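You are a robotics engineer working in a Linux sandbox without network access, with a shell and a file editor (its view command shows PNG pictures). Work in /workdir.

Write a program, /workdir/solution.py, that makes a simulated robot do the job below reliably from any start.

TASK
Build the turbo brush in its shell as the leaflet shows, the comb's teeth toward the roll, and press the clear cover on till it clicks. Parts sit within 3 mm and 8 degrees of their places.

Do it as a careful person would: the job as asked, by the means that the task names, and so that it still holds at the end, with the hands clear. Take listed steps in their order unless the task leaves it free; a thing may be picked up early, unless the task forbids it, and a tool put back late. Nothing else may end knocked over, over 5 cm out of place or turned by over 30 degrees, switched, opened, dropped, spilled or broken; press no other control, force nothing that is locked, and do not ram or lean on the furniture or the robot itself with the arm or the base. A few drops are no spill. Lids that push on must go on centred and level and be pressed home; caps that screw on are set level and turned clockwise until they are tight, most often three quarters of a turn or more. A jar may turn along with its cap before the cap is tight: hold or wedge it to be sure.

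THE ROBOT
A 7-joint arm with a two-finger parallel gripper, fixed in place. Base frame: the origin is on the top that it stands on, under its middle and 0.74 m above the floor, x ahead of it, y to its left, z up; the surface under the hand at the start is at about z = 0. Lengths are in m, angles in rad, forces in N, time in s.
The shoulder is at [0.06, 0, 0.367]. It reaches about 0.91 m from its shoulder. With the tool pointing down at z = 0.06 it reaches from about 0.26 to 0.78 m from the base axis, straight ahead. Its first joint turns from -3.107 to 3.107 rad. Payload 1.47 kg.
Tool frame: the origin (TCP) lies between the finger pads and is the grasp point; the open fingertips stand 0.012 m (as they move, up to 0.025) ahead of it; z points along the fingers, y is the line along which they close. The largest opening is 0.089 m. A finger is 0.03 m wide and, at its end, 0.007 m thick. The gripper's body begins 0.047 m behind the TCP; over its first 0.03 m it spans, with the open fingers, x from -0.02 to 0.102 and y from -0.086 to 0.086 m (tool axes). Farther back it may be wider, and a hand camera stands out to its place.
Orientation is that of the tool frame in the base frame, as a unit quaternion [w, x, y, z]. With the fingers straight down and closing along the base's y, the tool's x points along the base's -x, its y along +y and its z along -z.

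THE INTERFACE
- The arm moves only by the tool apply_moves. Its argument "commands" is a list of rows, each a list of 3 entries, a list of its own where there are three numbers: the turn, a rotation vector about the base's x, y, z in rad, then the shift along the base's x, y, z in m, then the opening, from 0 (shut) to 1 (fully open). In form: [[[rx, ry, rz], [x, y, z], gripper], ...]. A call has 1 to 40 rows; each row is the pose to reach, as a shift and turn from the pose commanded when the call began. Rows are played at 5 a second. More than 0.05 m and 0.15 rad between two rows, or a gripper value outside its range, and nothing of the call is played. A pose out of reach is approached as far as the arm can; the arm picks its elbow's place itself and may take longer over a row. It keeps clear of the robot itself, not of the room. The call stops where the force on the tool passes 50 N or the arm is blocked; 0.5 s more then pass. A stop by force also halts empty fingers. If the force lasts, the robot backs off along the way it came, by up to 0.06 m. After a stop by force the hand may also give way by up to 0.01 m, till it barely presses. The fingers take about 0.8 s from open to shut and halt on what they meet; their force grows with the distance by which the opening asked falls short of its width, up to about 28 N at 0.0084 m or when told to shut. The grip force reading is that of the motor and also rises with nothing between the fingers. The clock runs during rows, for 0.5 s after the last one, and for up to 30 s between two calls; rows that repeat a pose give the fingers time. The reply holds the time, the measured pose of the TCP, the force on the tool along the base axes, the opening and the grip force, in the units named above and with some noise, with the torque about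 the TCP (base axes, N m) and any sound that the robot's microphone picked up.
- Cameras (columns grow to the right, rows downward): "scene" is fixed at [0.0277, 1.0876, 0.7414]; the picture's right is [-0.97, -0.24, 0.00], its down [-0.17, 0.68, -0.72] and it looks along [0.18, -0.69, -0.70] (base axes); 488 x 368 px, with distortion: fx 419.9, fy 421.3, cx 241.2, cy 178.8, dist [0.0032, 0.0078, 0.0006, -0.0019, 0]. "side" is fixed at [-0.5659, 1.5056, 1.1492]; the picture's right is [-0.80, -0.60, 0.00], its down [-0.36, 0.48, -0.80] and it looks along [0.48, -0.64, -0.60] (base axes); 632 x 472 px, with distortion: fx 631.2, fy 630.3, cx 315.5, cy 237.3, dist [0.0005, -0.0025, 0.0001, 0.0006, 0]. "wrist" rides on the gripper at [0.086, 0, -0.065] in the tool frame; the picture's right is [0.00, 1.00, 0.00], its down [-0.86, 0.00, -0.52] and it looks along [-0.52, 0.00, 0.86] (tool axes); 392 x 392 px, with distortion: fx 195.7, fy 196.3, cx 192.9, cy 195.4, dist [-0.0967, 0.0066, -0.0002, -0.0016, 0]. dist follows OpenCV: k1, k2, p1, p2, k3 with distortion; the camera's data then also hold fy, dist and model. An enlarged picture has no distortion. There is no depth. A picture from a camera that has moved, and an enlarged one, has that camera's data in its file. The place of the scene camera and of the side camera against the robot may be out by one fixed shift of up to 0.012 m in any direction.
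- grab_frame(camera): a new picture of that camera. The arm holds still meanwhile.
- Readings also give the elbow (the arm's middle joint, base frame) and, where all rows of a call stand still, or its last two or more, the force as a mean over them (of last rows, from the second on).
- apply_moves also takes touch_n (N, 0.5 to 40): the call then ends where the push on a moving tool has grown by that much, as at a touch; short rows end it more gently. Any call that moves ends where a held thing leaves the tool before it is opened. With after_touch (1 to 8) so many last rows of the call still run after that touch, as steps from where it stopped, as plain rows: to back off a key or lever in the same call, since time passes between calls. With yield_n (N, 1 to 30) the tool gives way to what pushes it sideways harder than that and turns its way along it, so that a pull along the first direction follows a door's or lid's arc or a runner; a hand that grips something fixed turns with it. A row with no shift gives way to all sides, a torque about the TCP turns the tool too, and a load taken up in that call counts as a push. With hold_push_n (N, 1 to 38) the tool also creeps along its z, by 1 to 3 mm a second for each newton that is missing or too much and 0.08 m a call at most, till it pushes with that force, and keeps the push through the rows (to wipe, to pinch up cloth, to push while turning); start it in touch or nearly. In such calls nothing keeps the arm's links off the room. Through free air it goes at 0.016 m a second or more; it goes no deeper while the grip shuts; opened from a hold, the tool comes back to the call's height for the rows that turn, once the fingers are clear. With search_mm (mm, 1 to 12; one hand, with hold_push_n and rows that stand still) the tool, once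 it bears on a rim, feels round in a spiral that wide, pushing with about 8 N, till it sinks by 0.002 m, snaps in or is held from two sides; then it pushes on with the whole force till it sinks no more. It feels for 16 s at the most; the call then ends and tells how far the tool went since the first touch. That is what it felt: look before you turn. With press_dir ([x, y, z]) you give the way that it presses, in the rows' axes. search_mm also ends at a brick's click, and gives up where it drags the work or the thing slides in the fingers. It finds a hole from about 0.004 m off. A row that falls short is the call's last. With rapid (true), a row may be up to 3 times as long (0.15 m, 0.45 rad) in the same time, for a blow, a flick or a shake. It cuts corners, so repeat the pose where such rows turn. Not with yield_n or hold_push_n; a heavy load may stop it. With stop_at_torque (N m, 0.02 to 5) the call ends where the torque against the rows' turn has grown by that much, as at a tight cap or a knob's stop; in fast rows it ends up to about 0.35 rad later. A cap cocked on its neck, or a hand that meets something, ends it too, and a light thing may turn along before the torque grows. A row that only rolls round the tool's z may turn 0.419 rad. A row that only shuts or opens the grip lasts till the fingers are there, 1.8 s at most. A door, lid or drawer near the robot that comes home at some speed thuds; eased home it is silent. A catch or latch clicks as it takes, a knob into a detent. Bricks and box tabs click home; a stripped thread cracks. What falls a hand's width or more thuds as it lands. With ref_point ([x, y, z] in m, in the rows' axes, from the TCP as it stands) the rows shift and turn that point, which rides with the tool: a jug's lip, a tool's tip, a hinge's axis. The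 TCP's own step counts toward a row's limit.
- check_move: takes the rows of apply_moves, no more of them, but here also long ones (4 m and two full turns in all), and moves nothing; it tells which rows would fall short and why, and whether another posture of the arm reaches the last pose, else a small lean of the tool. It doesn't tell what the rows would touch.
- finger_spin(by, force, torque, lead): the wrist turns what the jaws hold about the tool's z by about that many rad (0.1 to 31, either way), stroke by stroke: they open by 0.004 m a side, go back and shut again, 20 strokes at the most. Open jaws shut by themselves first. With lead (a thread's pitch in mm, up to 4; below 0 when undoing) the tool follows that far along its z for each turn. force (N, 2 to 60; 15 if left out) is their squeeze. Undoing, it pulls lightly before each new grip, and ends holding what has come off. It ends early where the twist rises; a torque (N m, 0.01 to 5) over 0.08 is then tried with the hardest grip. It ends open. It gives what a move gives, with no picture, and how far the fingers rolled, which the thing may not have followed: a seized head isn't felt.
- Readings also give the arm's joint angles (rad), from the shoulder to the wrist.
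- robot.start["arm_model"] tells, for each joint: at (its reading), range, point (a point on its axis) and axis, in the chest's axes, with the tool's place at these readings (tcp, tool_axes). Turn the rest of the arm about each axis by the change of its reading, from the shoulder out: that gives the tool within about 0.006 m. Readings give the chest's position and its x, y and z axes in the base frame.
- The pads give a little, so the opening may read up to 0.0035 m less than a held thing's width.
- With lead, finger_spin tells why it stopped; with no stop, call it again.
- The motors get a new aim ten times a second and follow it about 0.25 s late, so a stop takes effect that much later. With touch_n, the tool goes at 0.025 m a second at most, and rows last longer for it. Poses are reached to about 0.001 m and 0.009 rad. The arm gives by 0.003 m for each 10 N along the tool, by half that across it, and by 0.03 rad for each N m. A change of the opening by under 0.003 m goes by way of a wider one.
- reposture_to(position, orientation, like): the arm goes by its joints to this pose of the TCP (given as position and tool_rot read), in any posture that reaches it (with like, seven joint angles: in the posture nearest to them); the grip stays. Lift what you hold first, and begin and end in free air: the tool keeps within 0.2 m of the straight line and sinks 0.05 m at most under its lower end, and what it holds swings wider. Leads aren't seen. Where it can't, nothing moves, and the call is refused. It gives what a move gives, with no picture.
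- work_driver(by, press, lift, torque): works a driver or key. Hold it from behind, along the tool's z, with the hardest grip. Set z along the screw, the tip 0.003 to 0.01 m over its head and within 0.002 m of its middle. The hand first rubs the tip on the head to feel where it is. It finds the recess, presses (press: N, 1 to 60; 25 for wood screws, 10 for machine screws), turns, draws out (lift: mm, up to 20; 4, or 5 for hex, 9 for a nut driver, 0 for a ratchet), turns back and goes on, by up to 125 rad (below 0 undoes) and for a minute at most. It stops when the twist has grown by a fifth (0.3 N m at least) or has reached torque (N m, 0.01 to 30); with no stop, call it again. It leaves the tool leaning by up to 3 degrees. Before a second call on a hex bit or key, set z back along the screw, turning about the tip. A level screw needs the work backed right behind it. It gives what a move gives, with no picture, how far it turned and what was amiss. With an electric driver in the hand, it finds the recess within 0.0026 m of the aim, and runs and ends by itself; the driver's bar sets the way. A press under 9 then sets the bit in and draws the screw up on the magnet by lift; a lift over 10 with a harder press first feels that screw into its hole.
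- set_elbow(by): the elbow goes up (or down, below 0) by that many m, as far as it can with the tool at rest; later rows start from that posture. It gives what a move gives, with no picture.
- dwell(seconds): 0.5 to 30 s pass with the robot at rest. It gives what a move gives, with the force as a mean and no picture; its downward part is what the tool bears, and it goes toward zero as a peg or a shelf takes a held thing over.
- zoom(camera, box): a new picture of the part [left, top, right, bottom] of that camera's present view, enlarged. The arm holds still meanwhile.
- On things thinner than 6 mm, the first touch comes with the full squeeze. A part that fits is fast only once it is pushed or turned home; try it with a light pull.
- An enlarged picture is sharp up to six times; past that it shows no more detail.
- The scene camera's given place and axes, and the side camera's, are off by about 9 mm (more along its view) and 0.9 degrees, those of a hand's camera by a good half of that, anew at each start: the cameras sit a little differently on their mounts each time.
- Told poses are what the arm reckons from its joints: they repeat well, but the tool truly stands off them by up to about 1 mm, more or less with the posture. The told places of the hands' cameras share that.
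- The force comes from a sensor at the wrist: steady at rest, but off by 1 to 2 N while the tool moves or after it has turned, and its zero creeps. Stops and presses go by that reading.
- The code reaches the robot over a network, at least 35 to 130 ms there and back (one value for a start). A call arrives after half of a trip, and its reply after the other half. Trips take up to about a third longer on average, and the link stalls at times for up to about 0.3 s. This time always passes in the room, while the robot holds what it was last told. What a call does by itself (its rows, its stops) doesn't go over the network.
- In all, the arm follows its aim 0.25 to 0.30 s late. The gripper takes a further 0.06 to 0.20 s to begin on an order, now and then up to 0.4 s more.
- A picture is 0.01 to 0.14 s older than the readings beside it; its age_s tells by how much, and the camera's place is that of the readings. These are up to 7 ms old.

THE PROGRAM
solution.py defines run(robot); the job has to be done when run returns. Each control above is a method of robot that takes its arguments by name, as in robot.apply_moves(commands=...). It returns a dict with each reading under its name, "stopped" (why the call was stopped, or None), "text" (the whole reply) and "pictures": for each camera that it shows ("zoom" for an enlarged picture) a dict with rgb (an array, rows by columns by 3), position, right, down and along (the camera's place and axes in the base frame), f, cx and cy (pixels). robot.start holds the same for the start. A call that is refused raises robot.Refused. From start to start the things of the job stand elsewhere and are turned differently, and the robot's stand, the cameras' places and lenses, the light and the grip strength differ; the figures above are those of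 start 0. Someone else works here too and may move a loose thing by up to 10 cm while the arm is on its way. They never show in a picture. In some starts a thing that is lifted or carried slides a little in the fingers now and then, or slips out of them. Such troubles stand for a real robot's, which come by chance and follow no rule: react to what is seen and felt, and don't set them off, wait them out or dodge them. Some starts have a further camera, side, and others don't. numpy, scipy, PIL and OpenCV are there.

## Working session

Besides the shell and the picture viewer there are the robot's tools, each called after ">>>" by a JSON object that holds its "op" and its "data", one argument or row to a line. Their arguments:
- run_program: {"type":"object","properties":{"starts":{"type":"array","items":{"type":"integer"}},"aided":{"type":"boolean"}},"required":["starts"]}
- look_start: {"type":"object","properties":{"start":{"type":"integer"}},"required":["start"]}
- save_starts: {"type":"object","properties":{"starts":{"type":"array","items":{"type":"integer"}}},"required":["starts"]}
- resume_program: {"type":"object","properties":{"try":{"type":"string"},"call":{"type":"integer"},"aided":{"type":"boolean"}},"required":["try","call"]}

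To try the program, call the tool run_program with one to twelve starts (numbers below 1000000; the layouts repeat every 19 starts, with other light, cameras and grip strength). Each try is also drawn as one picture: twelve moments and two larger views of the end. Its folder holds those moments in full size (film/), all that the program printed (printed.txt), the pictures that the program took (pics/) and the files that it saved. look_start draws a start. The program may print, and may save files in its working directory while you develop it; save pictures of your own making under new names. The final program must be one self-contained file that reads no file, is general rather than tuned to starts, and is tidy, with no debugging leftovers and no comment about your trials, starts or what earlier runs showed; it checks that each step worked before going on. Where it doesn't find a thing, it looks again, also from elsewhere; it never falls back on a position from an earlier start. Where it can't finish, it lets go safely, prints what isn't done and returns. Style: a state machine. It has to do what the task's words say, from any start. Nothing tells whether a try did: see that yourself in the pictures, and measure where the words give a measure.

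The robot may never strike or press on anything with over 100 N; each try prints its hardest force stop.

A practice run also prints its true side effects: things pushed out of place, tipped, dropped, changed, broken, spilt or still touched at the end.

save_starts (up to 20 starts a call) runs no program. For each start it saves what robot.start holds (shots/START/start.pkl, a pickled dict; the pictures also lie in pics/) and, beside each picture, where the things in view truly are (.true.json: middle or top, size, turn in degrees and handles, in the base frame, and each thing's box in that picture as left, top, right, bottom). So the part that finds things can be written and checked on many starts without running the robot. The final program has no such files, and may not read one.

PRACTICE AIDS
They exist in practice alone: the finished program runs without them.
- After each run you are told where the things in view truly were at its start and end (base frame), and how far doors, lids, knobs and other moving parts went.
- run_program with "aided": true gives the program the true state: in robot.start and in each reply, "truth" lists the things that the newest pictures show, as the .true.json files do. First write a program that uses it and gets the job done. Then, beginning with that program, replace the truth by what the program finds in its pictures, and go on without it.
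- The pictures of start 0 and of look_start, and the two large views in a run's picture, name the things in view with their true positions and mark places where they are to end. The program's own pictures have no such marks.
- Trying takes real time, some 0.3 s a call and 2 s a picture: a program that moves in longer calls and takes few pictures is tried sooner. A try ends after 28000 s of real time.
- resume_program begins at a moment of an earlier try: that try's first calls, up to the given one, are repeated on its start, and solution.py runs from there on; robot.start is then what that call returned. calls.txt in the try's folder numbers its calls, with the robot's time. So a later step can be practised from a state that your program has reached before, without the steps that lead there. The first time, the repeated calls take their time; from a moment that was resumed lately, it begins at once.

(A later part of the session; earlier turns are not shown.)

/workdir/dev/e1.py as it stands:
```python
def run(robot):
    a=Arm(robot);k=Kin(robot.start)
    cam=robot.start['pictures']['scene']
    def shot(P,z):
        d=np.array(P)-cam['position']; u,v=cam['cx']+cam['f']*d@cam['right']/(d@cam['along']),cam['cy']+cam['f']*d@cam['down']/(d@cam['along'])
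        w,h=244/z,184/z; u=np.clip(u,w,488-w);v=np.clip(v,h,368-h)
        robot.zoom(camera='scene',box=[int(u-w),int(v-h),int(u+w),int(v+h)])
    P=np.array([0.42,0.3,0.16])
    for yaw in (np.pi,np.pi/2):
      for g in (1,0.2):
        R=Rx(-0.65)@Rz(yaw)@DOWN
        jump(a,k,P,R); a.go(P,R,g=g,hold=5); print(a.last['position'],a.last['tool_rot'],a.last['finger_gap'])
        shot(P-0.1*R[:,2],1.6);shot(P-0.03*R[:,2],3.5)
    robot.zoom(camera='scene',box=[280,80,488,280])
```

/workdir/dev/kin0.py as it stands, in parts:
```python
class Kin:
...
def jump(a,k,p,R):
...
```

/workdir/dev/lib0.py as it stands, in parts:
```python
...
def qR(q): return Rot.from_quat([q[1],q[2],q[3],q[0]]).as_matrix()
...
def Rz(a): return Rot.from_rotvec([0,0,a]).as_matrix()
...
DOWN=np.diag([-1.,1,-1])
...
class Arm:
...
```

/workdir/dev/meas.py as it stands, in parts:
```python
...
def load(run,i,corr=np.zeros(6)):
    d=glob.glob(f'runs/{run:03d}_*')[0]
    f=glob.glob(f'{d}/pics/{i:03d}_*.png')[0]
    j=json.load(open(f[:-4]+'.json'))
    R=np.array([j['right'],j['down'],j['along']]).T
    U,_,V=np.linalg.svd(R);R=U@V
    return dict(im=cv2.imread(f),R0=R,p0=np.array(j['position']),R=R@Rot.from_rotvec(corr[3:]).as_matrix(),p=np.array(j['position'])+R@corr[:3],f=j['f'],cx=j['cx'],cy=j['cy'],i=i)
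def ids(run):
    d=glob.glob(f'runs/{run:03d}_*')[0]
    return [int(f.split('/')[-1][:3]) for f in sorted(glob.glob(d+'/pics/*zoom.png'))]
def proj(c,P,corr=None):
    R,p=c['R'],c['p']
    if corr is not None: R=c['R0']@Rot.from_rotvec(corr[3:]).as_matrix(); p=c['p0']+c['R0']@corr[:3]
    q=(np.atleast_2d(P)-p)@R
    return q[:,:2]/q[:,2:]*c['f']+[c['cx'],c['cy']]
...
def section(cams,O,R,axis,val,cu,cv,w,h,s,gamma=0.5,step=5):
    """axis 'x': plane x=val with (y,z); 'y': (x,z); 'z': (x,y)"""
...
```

```bash
cd /workdir; cat > dev/s2.py <<'EOF'
import sys; sys.path.insert(0,'dev')
from meas import *
import meas
from lib0 import qR
I=ids(10)
poses=[([0.4204, 0.3, 0.1601],[0.316, 0.949, -0.002, -0.001]),([0.4197, 0.2999, 0.16],[0.322, 0.947, 0.002, 0.001]),([0.4195, 0.2992, 0.1605],[-0.229, -0.669, 0.67, -0.227]),([0.4197, 0.3, 0.1598],[-0.228, -0.669, 0.67, -0.227])]
def ortho(c,O,X,Y,w,h,s):
    u,v=np.meshgrid((np.arange(int(w*s))+.5)/s-w/2,h/2-(np.arange(int(h*s))+.5)/s)
    P=O+u[...,None]*1e-3*X+v[...,None]*1e-3*Y
    uv=proj(c,P.reshape(-1,3)).reshape(*u.shape,2).astype(np.float32)
    return cv2.remap(c['im'],uv[...,0],uv[...,1],cv2.INTER_CUBIC),np.ones(u.shape,bool)
meas.ortho=ortho
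A=[];B=[]
for k,(p,q) in enumerate(poses):
    R=qR(q)@np.diag([1,1,-1]); ax='y' if k<2 else 'x'
    A.append(section([load(10,I[2*k])],np.array(p),R,ax,0,0,130,300,360,2.6,0.5,20))
    B.append(section([load(10,I[2*k+1])],np.array(p),R,ax,0,0,30,190,130,4.1,0.4,10))
cv2.imwrite('pics/m1.png',np.hstack([A[0],A[2]]));cv2.imwrite('pics/m2.png',np.vstack([np.hstack(B[:2]),np.hstack(B[2:])]))
EOF
python3 dev/s2.py
```

```text
(no output)
```

View /workdir/pics/m1.png

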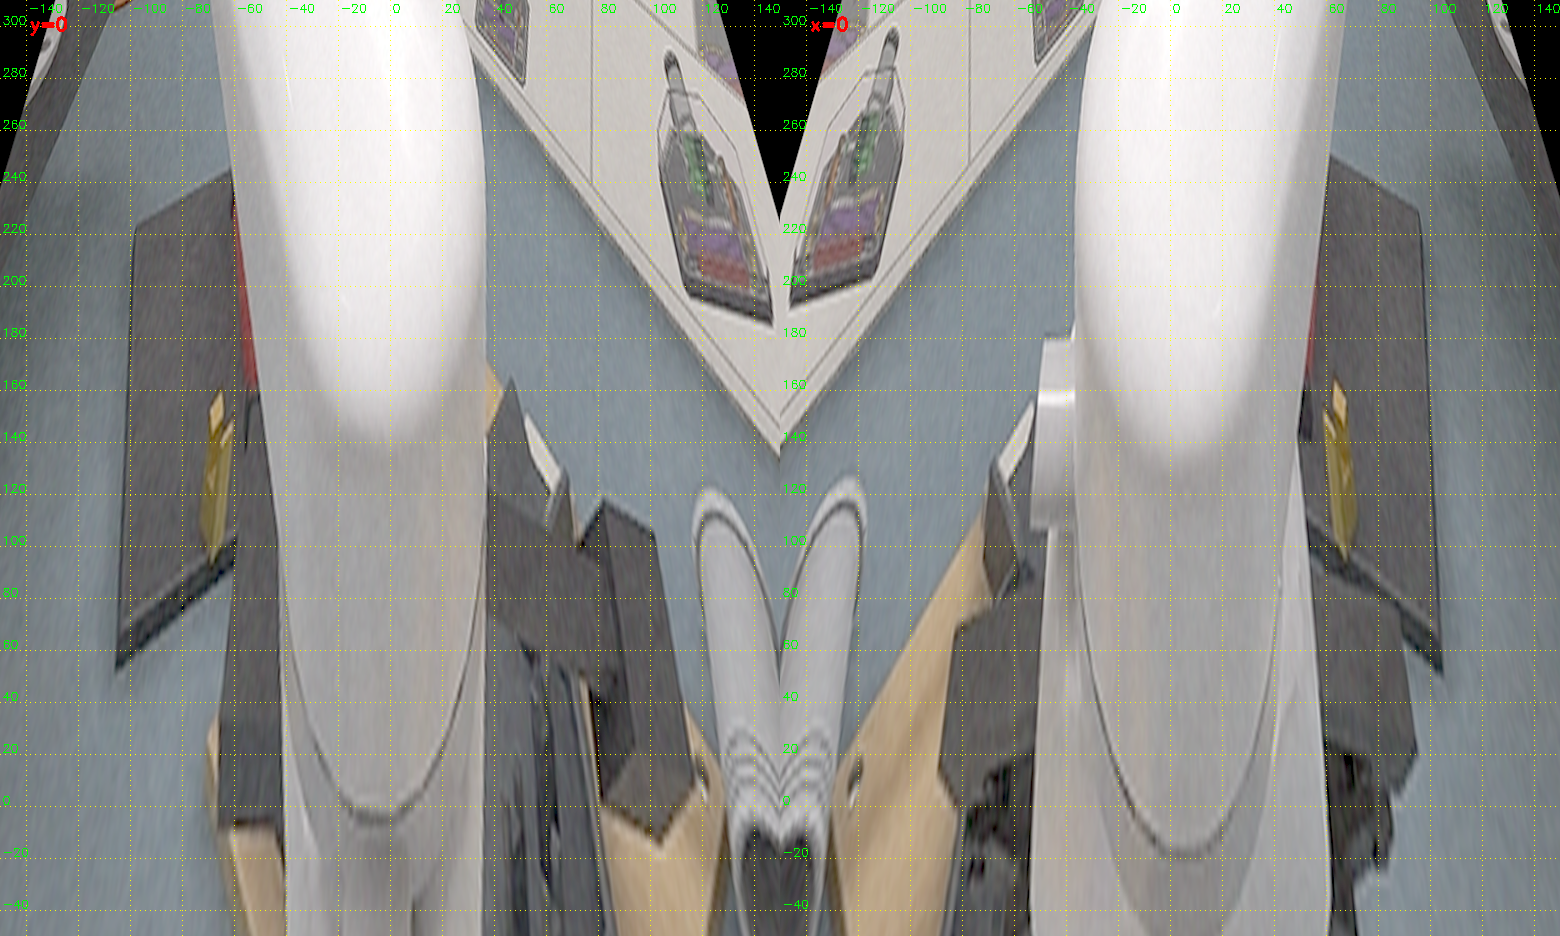

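View /workdir/pics/m2.png

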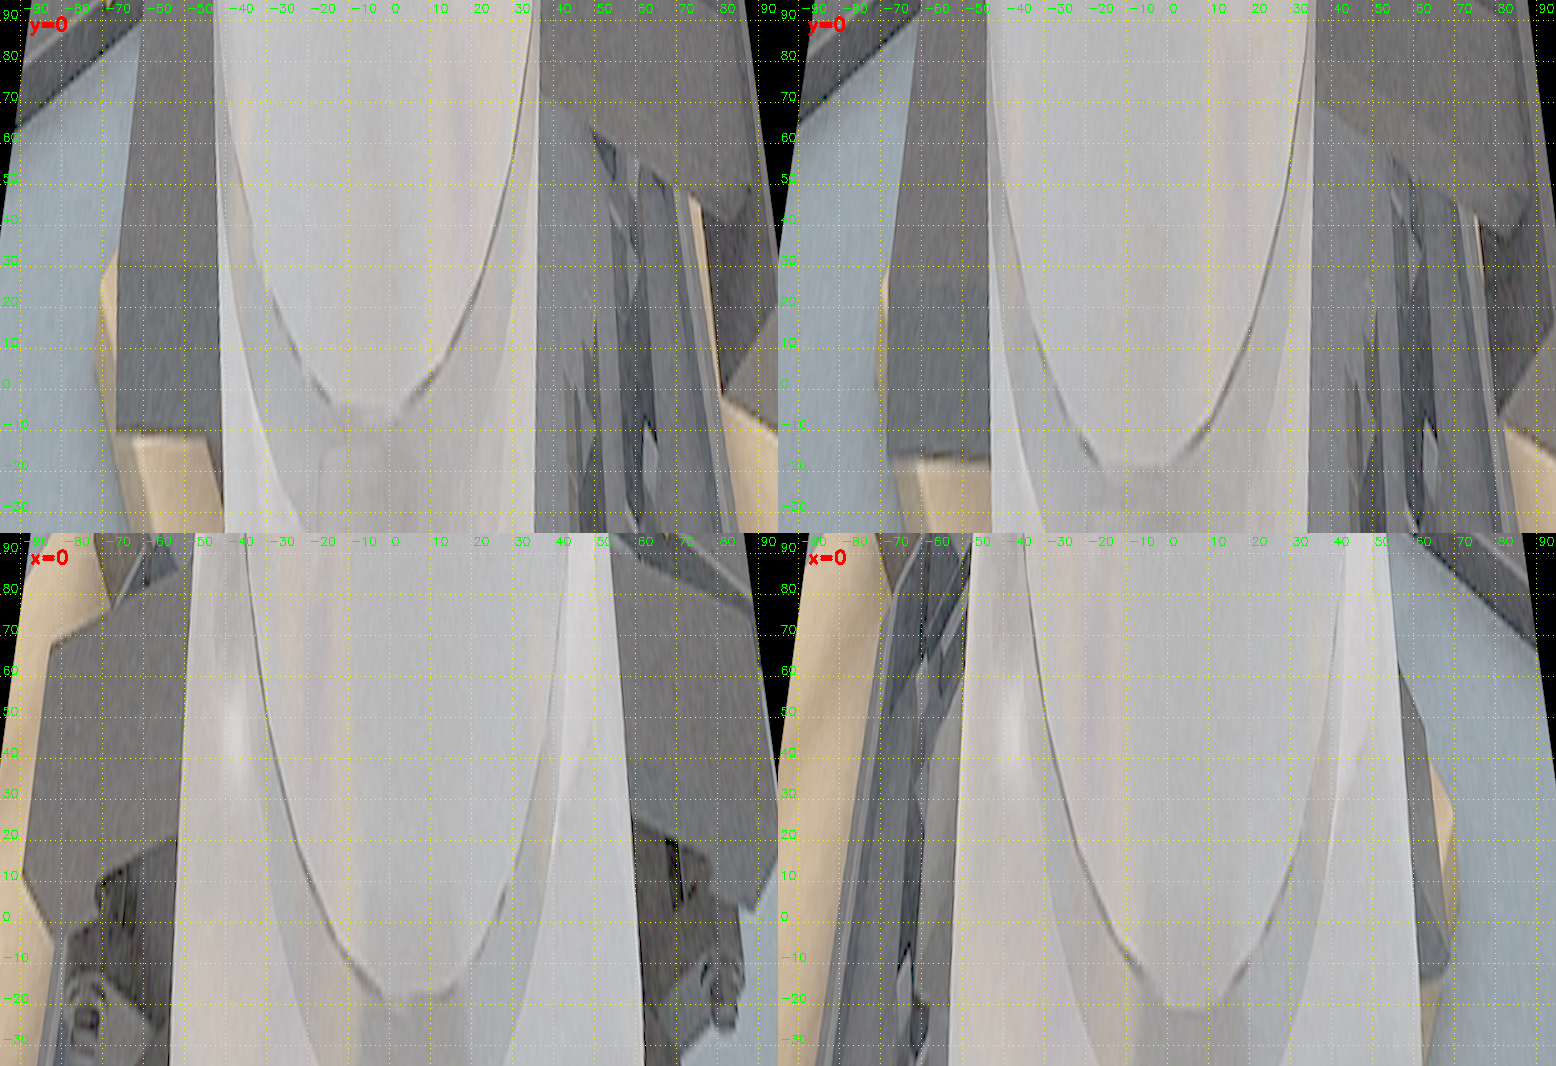

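```bash
cd /workdir; sed -i 's/Rx(-0.65)/Rx(0.6)/; s/P=np.array(\[0.42,0.3,0.16\])/P=np.array([0.42,0.33,0.12])/' dev/e1.py; cat dev/lib0.py dev/kin0.py dev/e1.py > solution.py
```

```text
(no output)
```

>>> {"op": "run_program", "data": {
  "starts": [10],
  "aided": true
}}

```text
start 10: the program ran to its end; ended at 15 s after 17 calls; force stops 0; side effects: none; picture: runs/011_start10/film.png
truly, at the start (base frame, m): red comb middle [0.306, -0.026, 0.024], turned -114.0 degrees; bearing block middle [0.308, 0.201, 0.013], turned -43.0 degrees; bearing block middle [0.307, 0.048, 0.022], turned -48.0 degrees; small brush roll middle [0.538, 0.328, 0.034], turned -129.0 degrees; green turbine middle [0.601, 0.279, 0.034], turned -129.0 degrees; orange gear middle [0.698, 0.256, 0.034], turned -129.0 degrees; hose neck middle [0.615, 0.106, 0.019], turned -165.0 degrees; clear turbo brush cover middle [0.37, -0.162, 0.029], turned -140.0 degrees; turbo brush shell middle [0.462, 0.097, 0.026], turned -135.0 degrees; turbo brush leaflet middle [0.662, -0.149, 0.133], turned -134.0 degrees; comb board middle [0.278, -0.014, 0.011], turned -114.0 degrees; axle board middle [0.611, 0.269, 0.019], turned -129.0 degrees
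truly, at the end (base frame, m): red comb middle [0.306, -0.026, 0.024], turned -114.0 degrees; bearing block middle [0.308, 0.201, 0.013], turned -43.0 degrees; bearing block middle [0.307, 0.048, 0.022], turned -48.0 degrees; small brush roll middle [0.538, 0.328, 0.034], turned -129.0 degrees; green turbine middle [0.601, 0.279, 0.034], turned -129.0 degrees; orange gear middle [0.698, 0.256, 0.034], turned -129.0 degrees; hose neck middle [0.615, 0.106, 0.019], turned -165.0 degrees; clear turbo brush cover middle [0.37, -0.162, 0.029], turned -140.0 degrees; axle board middle [0.611, 0.269, 0.019], turned -129.0 degrees; turbo brush shell middle [0.462, 0.097, 0.026], turned -135.0 degrees; comb board middle [0.278, -0.014, 0.011], turned -114.0 degrees
jump [0.42 0.33 0.12] ik [ 0.65  0.37  0.    2.31  1.43  0.47 -0.66] 0.0 got [ 0.64  0.37  0.02  2.31  1.42  0.47 -0.66] err [ 0.0003  0.0002 -0.0003] 0.005 model [ 0.0001 -0.0001  0.0001] T 3.1 1.8 None
go [0.42 0.33 0.12] err [-0.0007 -0.0002  0.0006] 0.002 None [0.635, 0.367, 0.017, 2.309, 1.422, 0.466, -0.66] [] 0.93
[0.4193, 0.3298, 0.1206] [-0.296, 0.955, -0.001, 0.0] 0.0887
jump [0.42 0.33 0.12] ik [ 0.65  0.37  0.    2.31  1.43  0.47 -0.66] 0.0 got [ 0.63  0.37  0.02  2.31  1.42  0.47 -0.66] err [ 0.0005 -0.0004 -0.0005] 0.002 model [-0.0007  0.0001 -0.0006] T 0.9 0.6 None
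go [0.42 0.33 0.12] err [-0.0005  0.0005  0.0004] 0.003 None [0.635, 0.368, 0.017, 2.307, 1.419, 0.468, -0.66] [] 0.93
[0.4195, 0.3305, 0.1204] [-0.296, 0.955, 0.001, -0.001] 0.018
jump [0.42 0.33 0.12] ik [0.65 0.37 0.   2.31 1.43 0.47 0.91] 0.0 got [ 0.66  0.37 -0.01  2.31  1.44  0.48  0.9 ] err [ 0.     -0.0003 -0.0002] 0.002 model [ 0.0003 -0.0005 -0.0004] T 2.7 1.4 None
go [0.42 0.33 0.12] err [-0.0001 -0.0001 -0.0001] 0.003 None [0.663, 0.37, -0.012, 2.307, 1.435, 0.476, 0.902] [] 1.44
[0.4199, 0.3299, 0.1199] [0.21, -0.675, 0.675, 0.21] 0.0887
jump [0.42 0.33 0.12] ik [0.65 0.37 0.   2.31 1.43 0.47 0.91] 0.0 got [ 0.66  0.37 -0.01  2.31  1.44  0.48  0.9 ] err [-0.0001 -0.0001 -0.0001] 0.003 model [-0.0004  0.0001 -0.0005] T 1.0 0.5 None
go [0.42 0.33 0.12] err [-0.0001  0.0001  0.0001] 0.005 None [0.667, 0.368, -0.014, 2.306, 1.422, 0.471, 0.916] [] 0.98
[0.4199, 0.3301, 0.1201] [0.207, -0.676, 0.676, 0.208] 0.018
```

```bash
cd /workdir; python3 - <<'EOF'
s=open('dev/s2.py').read()
import re
s=re.sub(r"poses=.*","poses=[([0.4193, 0.3298, 0.1206],[-0.296, 0.955, -0.001, 0.0]),([0.4195, 0.3305, 0.1204],[-0.296, 0.955, 0.001, -0.001]),([0.4199, 0.3299, 0.1199],[0.21, -0.675, 0.675, 0.21]),([0.4199, 0.3301, 0.1201],[0.207, -0.676, 0.676, 0.208])]",s)
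s=s.replace('ids(10)','ids(11)').replace('load(10','load(11')
open('dev/s2.py','w').write(s)
EOF
python3 dev/s2.py
```

```text
(no output)
```

View /workdir/pics/m1.png

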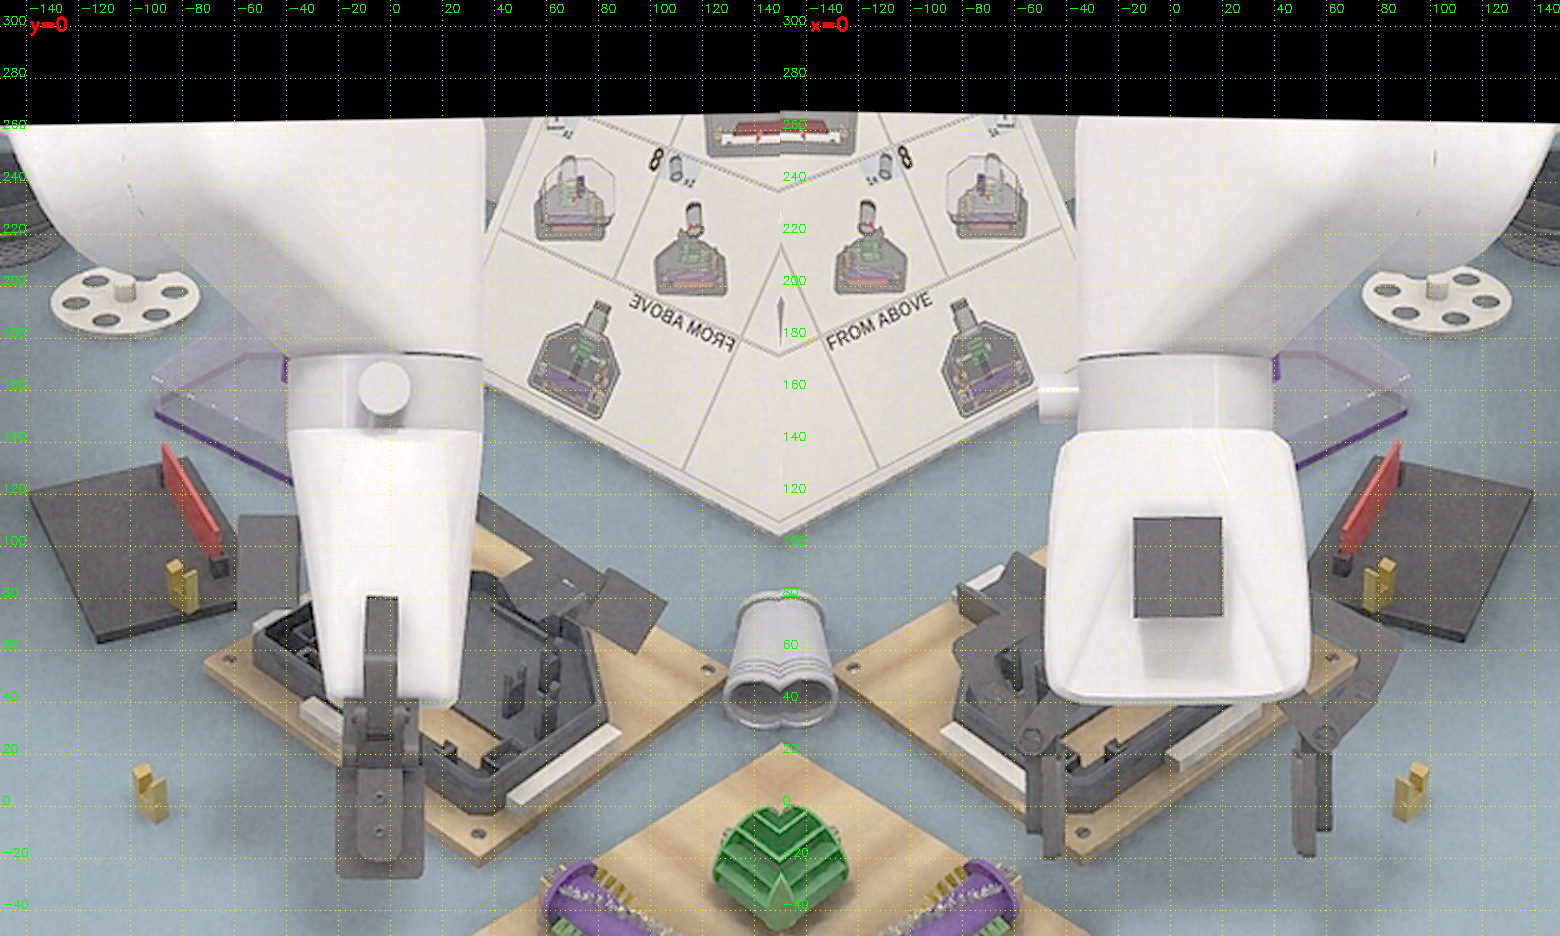

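View /workdir/pics/m2.png

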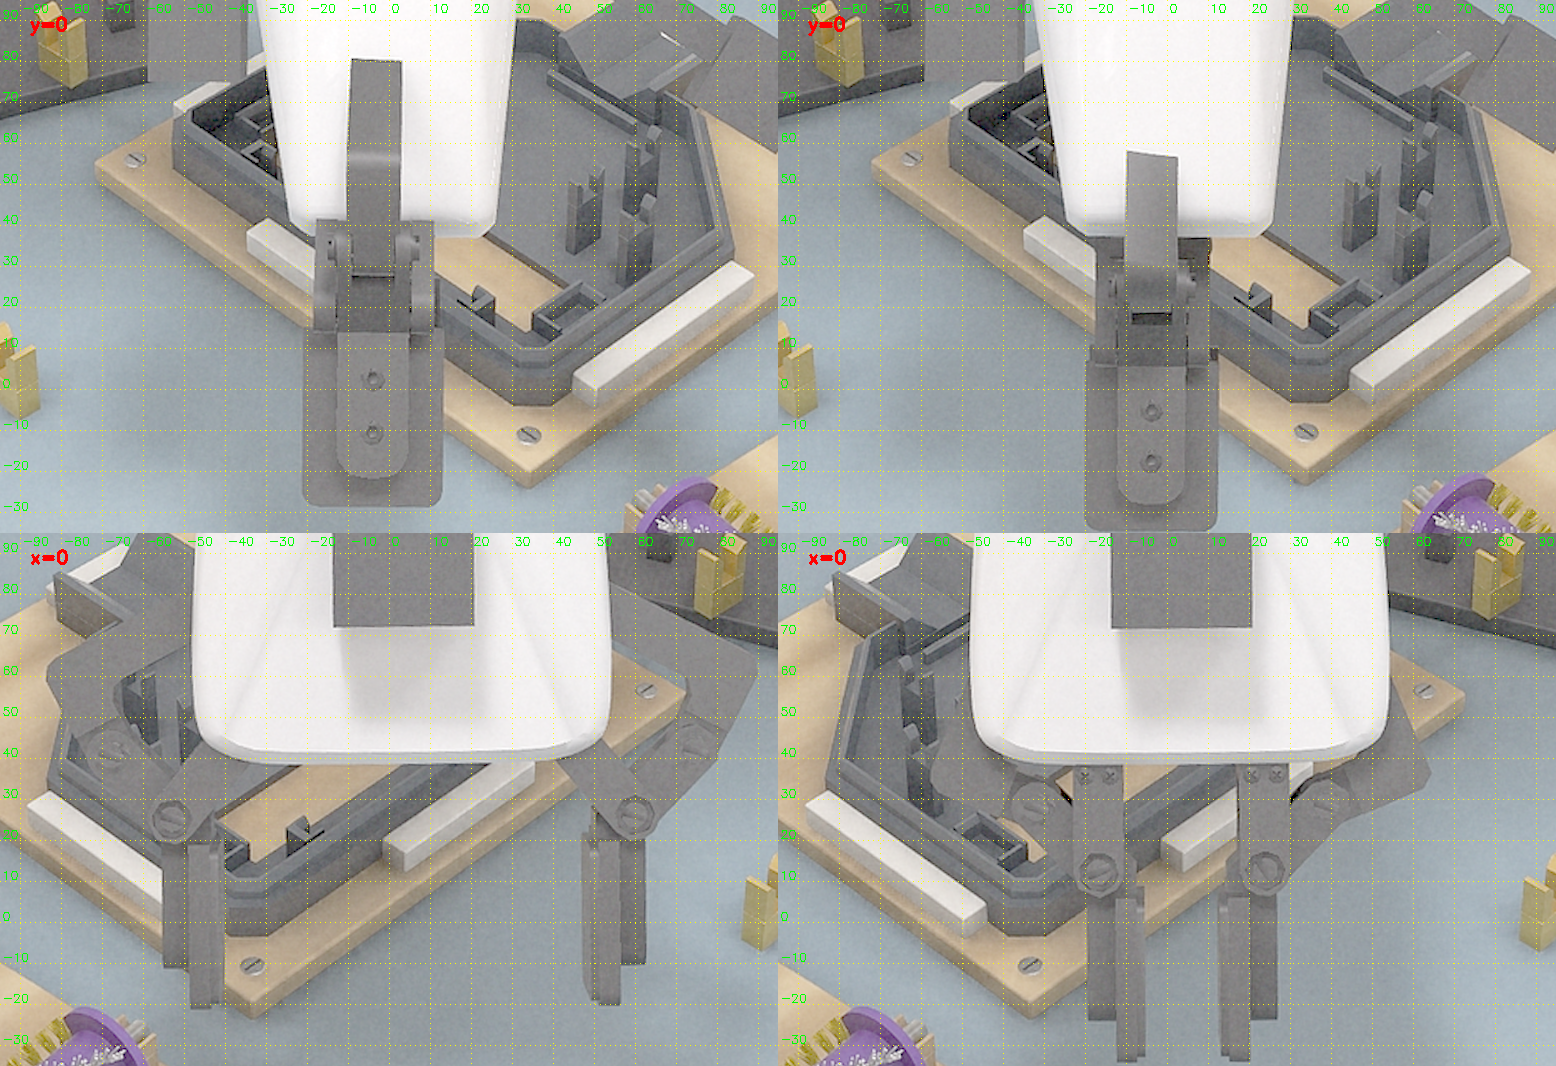

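```bash
cd /workdir; cat > dev/e1.py <<'EOF'
def run(robot):
    a=Arm(robot);k=Kin(robot.start)
    P=np.array([0.36,0.3,0.06]); R=Rz(1.0)@DOWN
    jump(a,k,P,R)
    cmd=np.zeros(3)
    def st(tag,r):
        print(tag,'cmd',np.round(cmd*1e3,2),'got',np.round((np.array(r['position'])-P)*1e3,2),np.round(Rot.from_matrix(qR(r['tool_rot'])@R.T).as_rotvec()*1e3,0),r['force'],r['finger_gap'],r['stopped'])
    for i in range(2): st('dwell',robot.dwell(seconds=0.5))
    for d in ([0,0,0],[.3,0,0],[.3,0,0],[.3,0,0],[-.3,0,0],[-.3,0,0],[0,.5,0],[0,.5,0],[0,-.5,0],[0,-.5,0],[10,0,0],[0,0,0],[0,0,-20],[0,0,0],[0,0,20],[0,0,0]):
        d=np.array(d)*1e-3;cmd+=d
        st('mv',robot.apply_moves(commands=[[[0,0,0],list(d),0.1]]*2))
    st('dwell',robot.dwell(seconds=2))
    for tn in (2,4):
        r=robot.apply_moves(commands=[[[0,0,0],[0,0,-0.002*i],0.1] for i in range(1,25)],touch_n=tn); st('touch',r); print(r['text'])
        st('dwell',robot.dwell(seconds=1))
        st('zero',robot.apply_moves(commands=[[[0,0,0],[0,0,0],0.1]]*3))
        st('up',robot.apply_moves(commands=[[[0,0,0],[0,0,0.01],0.1]]*3))
EOF
cat dev/lib0.py dev/kin0.py dev/e1.py > solution.py
```

```text
(no output)
```

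>>> {"op": "run_program", "data": {
  "starts": [10],
  "aided": true
}}

```text
start 10: the program ran to its end; ended at 43 s after 28 calls; force stops 0; side effects: none; picture: runs/012_start10/film.png
truly, at the start (base frame, m): red comb middle [0.306, -0.026, 0.024], turned -114.0 degrees; bearing block middle [0.308, 0.201, 0.013], turned -43.0 degrees; bearing block middle [0.307, 0.048, 0.022], turned -48.0 degrees; small brush roll middle [0.538, 0.328, 0.034], turned -129.0 degrees; green turbine middle [0.601, 0.279, 0.034], turned -129.0 degrees; orange gear middle [0.698, 0.256, 0.034], turned -129.0 degrees; hose neck middle [0.615, 0.106, 0.019], turned -165.0 degrees; clear turbo brush cover middle [0.37, -0.162, 0.029], turned -140.0 degrees; turbo brush shell middle [0.462, 0.097, 0.026], turned -135.0 degrees; turbo brush leaflet middle [0.662, -0.149, 0.133], turned -134.0 degrees; comb board middle [0.278, -0.014, 0.011], turned -114.0 degrees; axle board middle [0.611, 0.269, 0.019], turned -129.0 degrees
truly, at the end (base frame, m): red comb middle [0.306, -0.026, 0.024], turned -114.0 degrees; bearing block middle [0.308, 0.201, 0.013], turned -43.0 degrees; bearing block middle [0.307, 0.048, 0.022], turned -48.0 degrees; small brush roll middle [0.538, 0.328, 0.034], turned -129.0 degrees; green turbine middle [0.601, 0.279, 0.034], turned -129.0 degrees; orange gear middle [0.698, 0.256, 0.034], turned -129.0 degrees; hose neck middle [0.615, 0.106, 0.019], turned -165.0 degrees; clear turbo brush cover middle [0.37, -0.162, 0.029], turned -140.0 degrees; turbo brush shell middle [0.462, 0.097, 0.026], turned -135.0 degrees; axle board middle [0.611, 0.269, 0.019], turned -129.0 degrees; comb board middle [0.278, -0.014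, 0.011], turned -114.0 degrees
.0] 0.0092 None
mv cmd [10.3  0.   0. ] got [ 9.9  0.  -0.3] [-0.  4. -1.] [4.6, -1.0, -0.2] 0.0092 None
mv cmd [10.3  0.   0. ] got [10.   0.  -0.4] [-0.  4. -1.] [4.5, -0.8, 0.2] 0.0092 None
dwell cmd [10.3  0.   0. ] got [10.   0.  -0.3] [-0.  4. -1.] [4.5, -1.0, -0.1] 0.0092 None
touch cmd [10.3  0.   0. ] got [ 10.7  -0.3 -34.8] [-0.  4. -1.] [-0.2, -0.2, 0.5] 0.0092 stopped in row 19: the force on the tool changed by as much as was asked; the commanded pose now lies on the row's line, as far along as the tool got
time: 33.3
position: [0.3707, 0.2997, 0.0252]
tool_rot: [-0.002, -0.479, 0.878, 0.001]
force: [-0.2, -0.2, 0.5]
wrist_torque: [0.0, 0.01, 0.0]
finger_gap: 0.0092
grasp_force: 0.0
joint angles: [0.904, 0.567, -0.101, 2.339, 0.236, 0.248, 2.731]
elbow: [0.1888, 0.1551, 0.5862]
joints allow a turn about the tool's z of: [1.047, -6.283]
chest position: [-0.0001, 0.0002, 0.367]
chest axes: [[1.0, 0.0, 0.0], [0.0, 1.0, 0.0], [0.0, 0.0, 1.0]]
stopped in row 19: the force on the tool changed by as much as was asked; the commanded pose now lies on the row's line, as far along as the tool got
dwell cmd [10.3  0.   0. ] got [ 10.7  -0.3 -34.8] [-0.  4. -1.] [-0.1, -0.2, 0.3] 0.0092 None
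zero cmd [10.3  0.   0. ] got [ 10.7  -0.3 -34.8] [-0.  4. -1.] [-0.1, -0.1, 0.4] 0.0092 None
up cmd [10.3  0.   0. ] got [  9.9   0.  -25.1] [-0.  4. -1.] [-0.1, -0.1, -0.3] 0.0092 None
touch cmd [10.3  0.   0. ] got [ 10.6  -0.3 -34.8] [-0.  4. -1.] [-0.4, 0.1, 0.8] 0.0092 stopped in row 7: the force on the tool changed by as much as was asked; the commanded pose now lies on the row's line, as far along as the tool got
time: 39.3
position: [0.3706, 0.2997, 0.0252]
tool_rot: [-0.002, -0.479, 0.878, 0.001]
force: [-0.4, 0.1, 0.8]
wrist_torque: [-0.04, 0.0, 0.0]
finger_gap: 0.0092
grasp_force: 0.0
joint angles: [0.906, 0.567, -0.103, 2.339, 0.239, 0.248, 2.728]
elbow: [0.1881, 0.1548, 0.586]
joints allow a turn about the tool's z of: [1.047, -6.283]
chest position: [-0.0001, 0.0002, 0.367]
chest axes: [[1.0, 0.0, 0.0], [0.0, 1.0, 0.0], [0.0, 0.0, 1.0]]
stopped in row 7: the force on the tool changed by as much as was asked; the commanded pose now lies on the row's line, as far along as the tool got
dwell cmd [10.3  0.   0. ] got [ 10.6  -0.3 -34.8] [-0.  4. -1.] [-0.1, 0.2, 0.5] 0.0092 None
zero cmd [10.3  0.   0. ] got [ 10.6  -0.3 -34.8] [-0.  4. -1.] [-0.1, 0.0, 0.6] 0.0092 None
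up cmd [10.3  0.   0. ] got [  9.8   0.  -24.9] [-0.  4. -1.] [0.0, 0.1, 0.0] 0.0092 None
```

```bash
cd /workdir; cat runs/012*/printed.txt; python3 -c "
import pickle,sys,numpy as np
sys.path.insert(0,'dev')
from lib0 import *
for i in range(19):
    d=pickle.load(open(f'shots/{i}/start.pkl','rb'));c=d['pictures']['wrist'];R=qR(d['tool_rot']);R2=np.array(d['arm_model']['tool_axes']).T
    print(i,np.round((c['position']-d['position'])@R*1e3,1),np.round(c['right']@R2,4),np.round(c['along']@R2,4),c['f'],c['fy'],c['cx'],c['cy'],c['dist'][:2],c['rgb'].shape,d['pictures']['scene']['f'],d['pictures']['scene']['position'])
"
```

```text
jump [0.36 0.3  0.06] ik [ 0.78  0.44 -0.    2.4   0.    0.3   2.93] 0.0 got [ 0.82  0.44 -0.03  2.4   0.05  0.31  2.89] err [0.0002 0.0002 0.0002] 0.005 model [-0.0005 -0.0003 -0.0004] T 7.1 3.7 None
dwell cmd [0. 0. 0.] got [0.2 0.2 0. ] [-0.  4. -1.] [4.5, -0.9, 0.1] 0.0887 None
dwell cmd [0. 0. 0.] got [0.2 0.2 0.1] [-0.  4. -1.] [4.4, -1.0, 0.0] 0.0887 None
mv cmd [0. 0. 0.] got [0.3 0.2 0. ] [-0.  4. -1.] [4.7, -1.0, 0.0] 0.0092 None
mv cmd [0.3 0.  0. ] got [0.2 0.2 0. ] [-0.  4. -1.] [4.6, -1.0, 0.2] 0.0092 None
mv cmd [0.6 0.  0. ] got [0.3 0.2 0. ] [-0.  4. -1.] [4.6, -0.9, -0.1] 0.0092 None
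mv cmd [0.9 0.  0. ] got [1.2 0.2 0.1] [-0.  4. -1.] [4.6, -0.9, 0.3] 0.0092 None
mv cmd [0.6 0.  0. ] got [ 0.3 -0.4 -0.1] [-0.  4. -1.] [4.7, -0.9, 0.2] 0.0092 None
mv cmd [0.3 0.  0. ] got [ 0.4 -0.4  0. ] [-0.  4. -1.] [4.4, -1.1, 0.2] 0.0092 None
mv cmd [0.3 0.5 0. ] got [ 0.8  0.8 -0.2] [-0.  4. -1.] [4.4, -1.1, 0.1] 0.0092 None
mv cmd [0.3 1.  0. ] got [ 0.8  0.7 -0.2] [-0.  4. -1.] [4.4, -1.1, 0.1] 0.0092 None
mv cmd [0.3 0.5 0. ] got [ 0.8  0.7 -0.2] [-0.  4. -1.] [4.6, -1.1, 0.1] 0.0092 None
mv cmd [0.3 0.  0. ] got [ 0.6 -0.2 -0.1] [-0.  4. -1.] [4.4, -1.3, 0.2] 0.0092 None
mv cmd [10.3  0.   0. ] got [10.  -0.2 -0.3] [-0.  4. -1.] [4.5, -0.9, 0.2] 0.0092 None
mv cmd [10.3  0.   0. ] got [ 9.9 -0.3 -0.3] [-0.  4. -1.] [4.6, -0.8, 0.0] 0.0092 None
mv cmd [ 10.3   0.  -20. ] got [  9.9  -0.4 -20.7] [-0.  4. -1.] [4.6, -1.1, 0.1] 0.0092 None
mv cmd [ 10.3   0.  -20. ] got [  9.8  -0.1 -20.5] [-0.  4. -1.] [4.2, -0.9, 0.0] 0.0092 None
mv cmd [10.3  0.   0. ] got [ 9.9  0.  -0.3] [-0.  4. -1.] [4.6, -1.0, -0.2] 0.0092 None
mv cmd [10.3  0.   0. ] got [10.   0.  -0.4] [-0.  4. -1.] [4.5, -0.8, 0.2] 0.0092 None
dwell cmd [10.3  0.   0. ] got [10.   0.  -0.3] [-0.  4. -1.] [4.5, -1.0, -0.1] 0.0092 None
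touch cmd [10.3  0.   0. ] got [ 10.7  -0.3 -34.8] [-0.  4. -1.] [-0.2, -0.2, 0.5] 0.0092 stopped in row 19: the force on the tool changed by as much as was asked; the commanded pose now lies on the row's line, as far along as the tool got
time: 33.3
position: [0.3707, 0.2997, 0.0252]
tool_rot: [-0.002, -0.479, 0.878, 0.001]
force: [-0.2, -0.2, 0.5]
wrist_torque: [0.0, 0.01, 0.0]
finger_gap: 0.0092
grasp_force: 0.0
joint angles: [0.904, 0.567, -0.101, 2.339, 0.236, 0.248, 2.731]
elbow: [0.1888, 0.1551, 0.5862]
joints allow a turn about the tool's z of: [1.047, -6.283]
chest position: [-0.0001, 0.0002, 0.367]
chest axes: [[1.0, 0.0, 0.0], [0.0, 1.0, 0.0], [0.0, 0.0, 1.0]]
stopped in row 19: the force on the tool changed by as much as was asked; the commanded pose now lies on the row's line, as far along as the tool got
dwell cmd [10.3  0.   0. ] got [ 10.7  -0.3 -34.8] [-0.  4. -1.] [-0.1, -0.2, 0.3] 0.0092 None
zero cmd [10.3  0.   0. ] got [ 10.7  -0.3 -34.8] [-0.  4. -1.] [-0.1, -0.1, 0.4] 0.0092 None
up cmd [10.3  0.   0. ] got [  9.9   0.  -25.1] [-0.  4. -1.] [-0.1, -0.1, -0.3] 0.0092 None
touch cmd [10.3  0.   0. ] got [ 10.6  -0.3 -34.8] [-0.  4. -1.] [-0.4, 0.1, 0.8] 0.0092 stopped in row 7: the force on the tool changed by as much as was asked; the commanded pose now lies on the row's line, as far along as the tool got
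time: 39.3
position: [0.3706, 0.2997, 0.0252]
tool_rot: [-0.002, -0.479, 0.878, 0.001]
force: [-0.4, 0.1, 0.8]
wrist_torque: [-0.04, 0.0, 0.0]
finger_gap: 0.0092
grasp_force: 0.0
joint angles: [0.906, 0.567, -0.103, 2.339, 0.239, 0.248, 2.728]
elbow: [0.1881, 0.1548, 0.586]
joints allow a turn about the tool's z of: [1.047, -6.283]
chest position: [-0.0001, 0.0002, 0.367]
chest axes: [[1.0, 0.0, 0.0], [0.0, 1.0, 0.0], [0.0, 0.0, 1.0]]
stopped in row 7: the force on the tool changed by as much as was asked; the commanded pose now lies on the row's line, as far along as the tool got
dwell cmd [10.3  0.   0. ] got [ 10.6  -0.3 -34.8] [-0.  4. -1.] [-0.1, 0.2, 0.5] 0.0092 None
zero cmd [10.3  0.   0. ] got [ 10.6  -0.3 -34.8] [-0.  4. -1.] [-0.1, 0.0, 0.6] 0.0092 None
up cmd [10.3  0.   0. ] got [  9.8   0.  -24.9] [-0.  4. -1.] [0.0, 0.1, 0.0] 0.0092 None
0 [ 86.8  -0.5 -65.3] [ 2.e-03  1.e+00 -2.e-04] [-0.5173  0.0012  0.8557] 195.7 196.3 192.9 195.4 [-0.0967  0.0066] (392, 392, 3) 419.9 [0.0277 1.0876 0.7414]
1 [ 86.1  -0.6 -64.8] [-8.e-04  1.e+00 -0.e+00] [-5.172e-01 -5.000e-04  8.558e-01] 195.7 196.3 192.9 195.4 [-0.0967  0.0066] (392, 392, 3) 470.7 [0.8617 0.8698 0.6223]
2 [ 86.3  -0.3 -64.9] [-1.9e-03  1.0e+00 -3.0e-04] [-0.5169 -0.0009  0.8561] 195.7 196.3 192.9 195.4 [-0.0967  0.0066] (392, 392, 3) 408.9 [ 0.5625 -0.8613  0.7249]
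3 [ 85.9   0.5 -64.8] [7.e-04 1.e+00 2.e-04] [-5.168e-01  2.000e-04  8.561e-01] 195.7 196.3 192.9 195.4 [-0.0967  0.0066] (392, 392, 3) 502.6 [ 1.3541 -0.3297  0.9705]
4 [ 86.8   0.1 -65.1] [-2.e-04  1.e+00  2.e-04] [-5.171e-01 -3.000e-04  8.559e-01] 195.7 196.3 192.9 195.4 [-0.0967  0.0066] (392, 392, 3) 459.5 [1.0051 0.2199 0.739 ]
5 [ 86.6  -0.6 -64.9] [1.e-03 1.e+00 7.e-04] [-0.5164 -0.      0.8563] 195.7 196.3 192.9 195.4 [-0.0967  0.0066] (392, 392, 3) 502.6 [-0.3942 -0.9629  0.8608]
6 [ 86.7  -0.1 -64.9] [3.e-04 1.e+00 6.e-04] [-5.185e-01 -3.000e-04  8.551e-01] 195.7 196.3 192.9 195.4 [-0.0967  0.0066] (392, 392, 3) 499.1 [-0.3154 -0.6696  0.6801]
7 [ 85.7  -0.3 -64.1] [0.0011 1.     0.    ] [-5.176e-01  4.000e-04  8.556e-01] 195.7 196.3 192.9 195.4 [-0.0967  0.0066] (392, 392, 3) 446.3 [0.9327 0.0318 0.8409]
8 [ 89.2   0.4 -63.5] [ 3.e-04  1.e+00 -2.e-04] [-5.169e-01  4.000e-04  8.560e-01] 195.7 196.3 192.9 195.4 [-0.0967  0.0066] (392, 392, 3) 425.0 [0.8838 0.0676 0.8432]
9 [ 86.9   0.  -65.1] [-1.e-03  1.e+00  1.e-04] [-5.185e-01 -6.000e-04  8.551e-01] 195.7 196.3 192.9 195.4 [-0.0967  0.0066] (392, 392, 3) 494.1 [ 0.9701 -0.2386  0.7963]
10 [ 85.8   0.1 -65. ] [ 1.e-04  1.e+00 -0.e+00] [-0.5169  0.      0.856 ] 195.7 196.3 192.9 195.4 [-0.0967  0.0066] (392, 392, 3) 502.6 [0.4267 0.8479 0.6221]
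11 [ 86.4  -0.1 -64.8] [-1.e-04  1.e+00  8.e-04] [-5.175e-01 -7.000e-04  8.557e-01] 195.7 196.3 192.9 195.4 [-0.0967  0.0066] (392, 392, 3) 474.4 [ 1.1553 -0.1674  0.7328]
12 [ 85.9   0.3 -65.3] [0.0024 1.     0.001 ] [-5.157e-01  4.000e-04  8.568e-01] 195.7 196.3 192.9 195.4 [-0.0967  0.0066] (392, 392, 3) 502.6 [-0.2451 -0.9852  0.9049]
13 [ 86.2   0.8 -65.3] [1.5e-03 1.0e+00 6.0e-04] [-5.165e-01  1.000e-04  8.563e-01] 195.7 196.3 192.9 195.4 [-0.0967  0.0066] (392, 392, 3) 453.4 [ 0.9924 -0.2648  0.7545]
14 [ 86.7  -0.4 -65.1] [-9.0e-04  1.0e+00 -1.3e-03] [-5.178e-01  7.000e-04  8.555e-01] 195.7 196.3 192.9 195.4 [-0.0967  0.0066] (392, 392, 3) 502.6 [0.9113 1.0595 0.7899]
15 [ 86.6   0.7 -65. ] [-0.0012  1.      0.0014] [-0.517  -0.0018  0.856 ] 195.7 196.3 192.9 195.4 [-0.0967  0.0066] (392, 392, 3) 427.4 [-0.0514 -0.8228  0.7726]
16 [ 86.6   0.  -65.4] [-5.e-04  1.e+00  1.e-04] [-5.169e-01 -4.000e-04  8.561e-01] 195.7 196.3 192.9 195.4 [-0.0967  0.0066] (392, 392, 3) 432.2 [0.5993 0.7711 0.8082]
17 [ 86.3   0.6 -65.1] [3.e-04 1.e+00 1.e-04] [-5.159e-01  1.000e-04  8.566e-01] 195.7 196.3 192.9 195.4 [-0.0967  0.0066] (392, 392, 3) 392.8 [ 0.0168 -0.6721  0.8253]
18 [ 86.8   0.1 -65.1] [ 1.1e-03  1.0e+00 -1.0e-04] [-5.177e-01  5.000e-04  8.557e-01] 195.7 196.3 192.9 195.4 [-0.0967  0.0066] (392, 392, 3) 458.9 [ 1.0302 -0.1781  0.805 ]
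```

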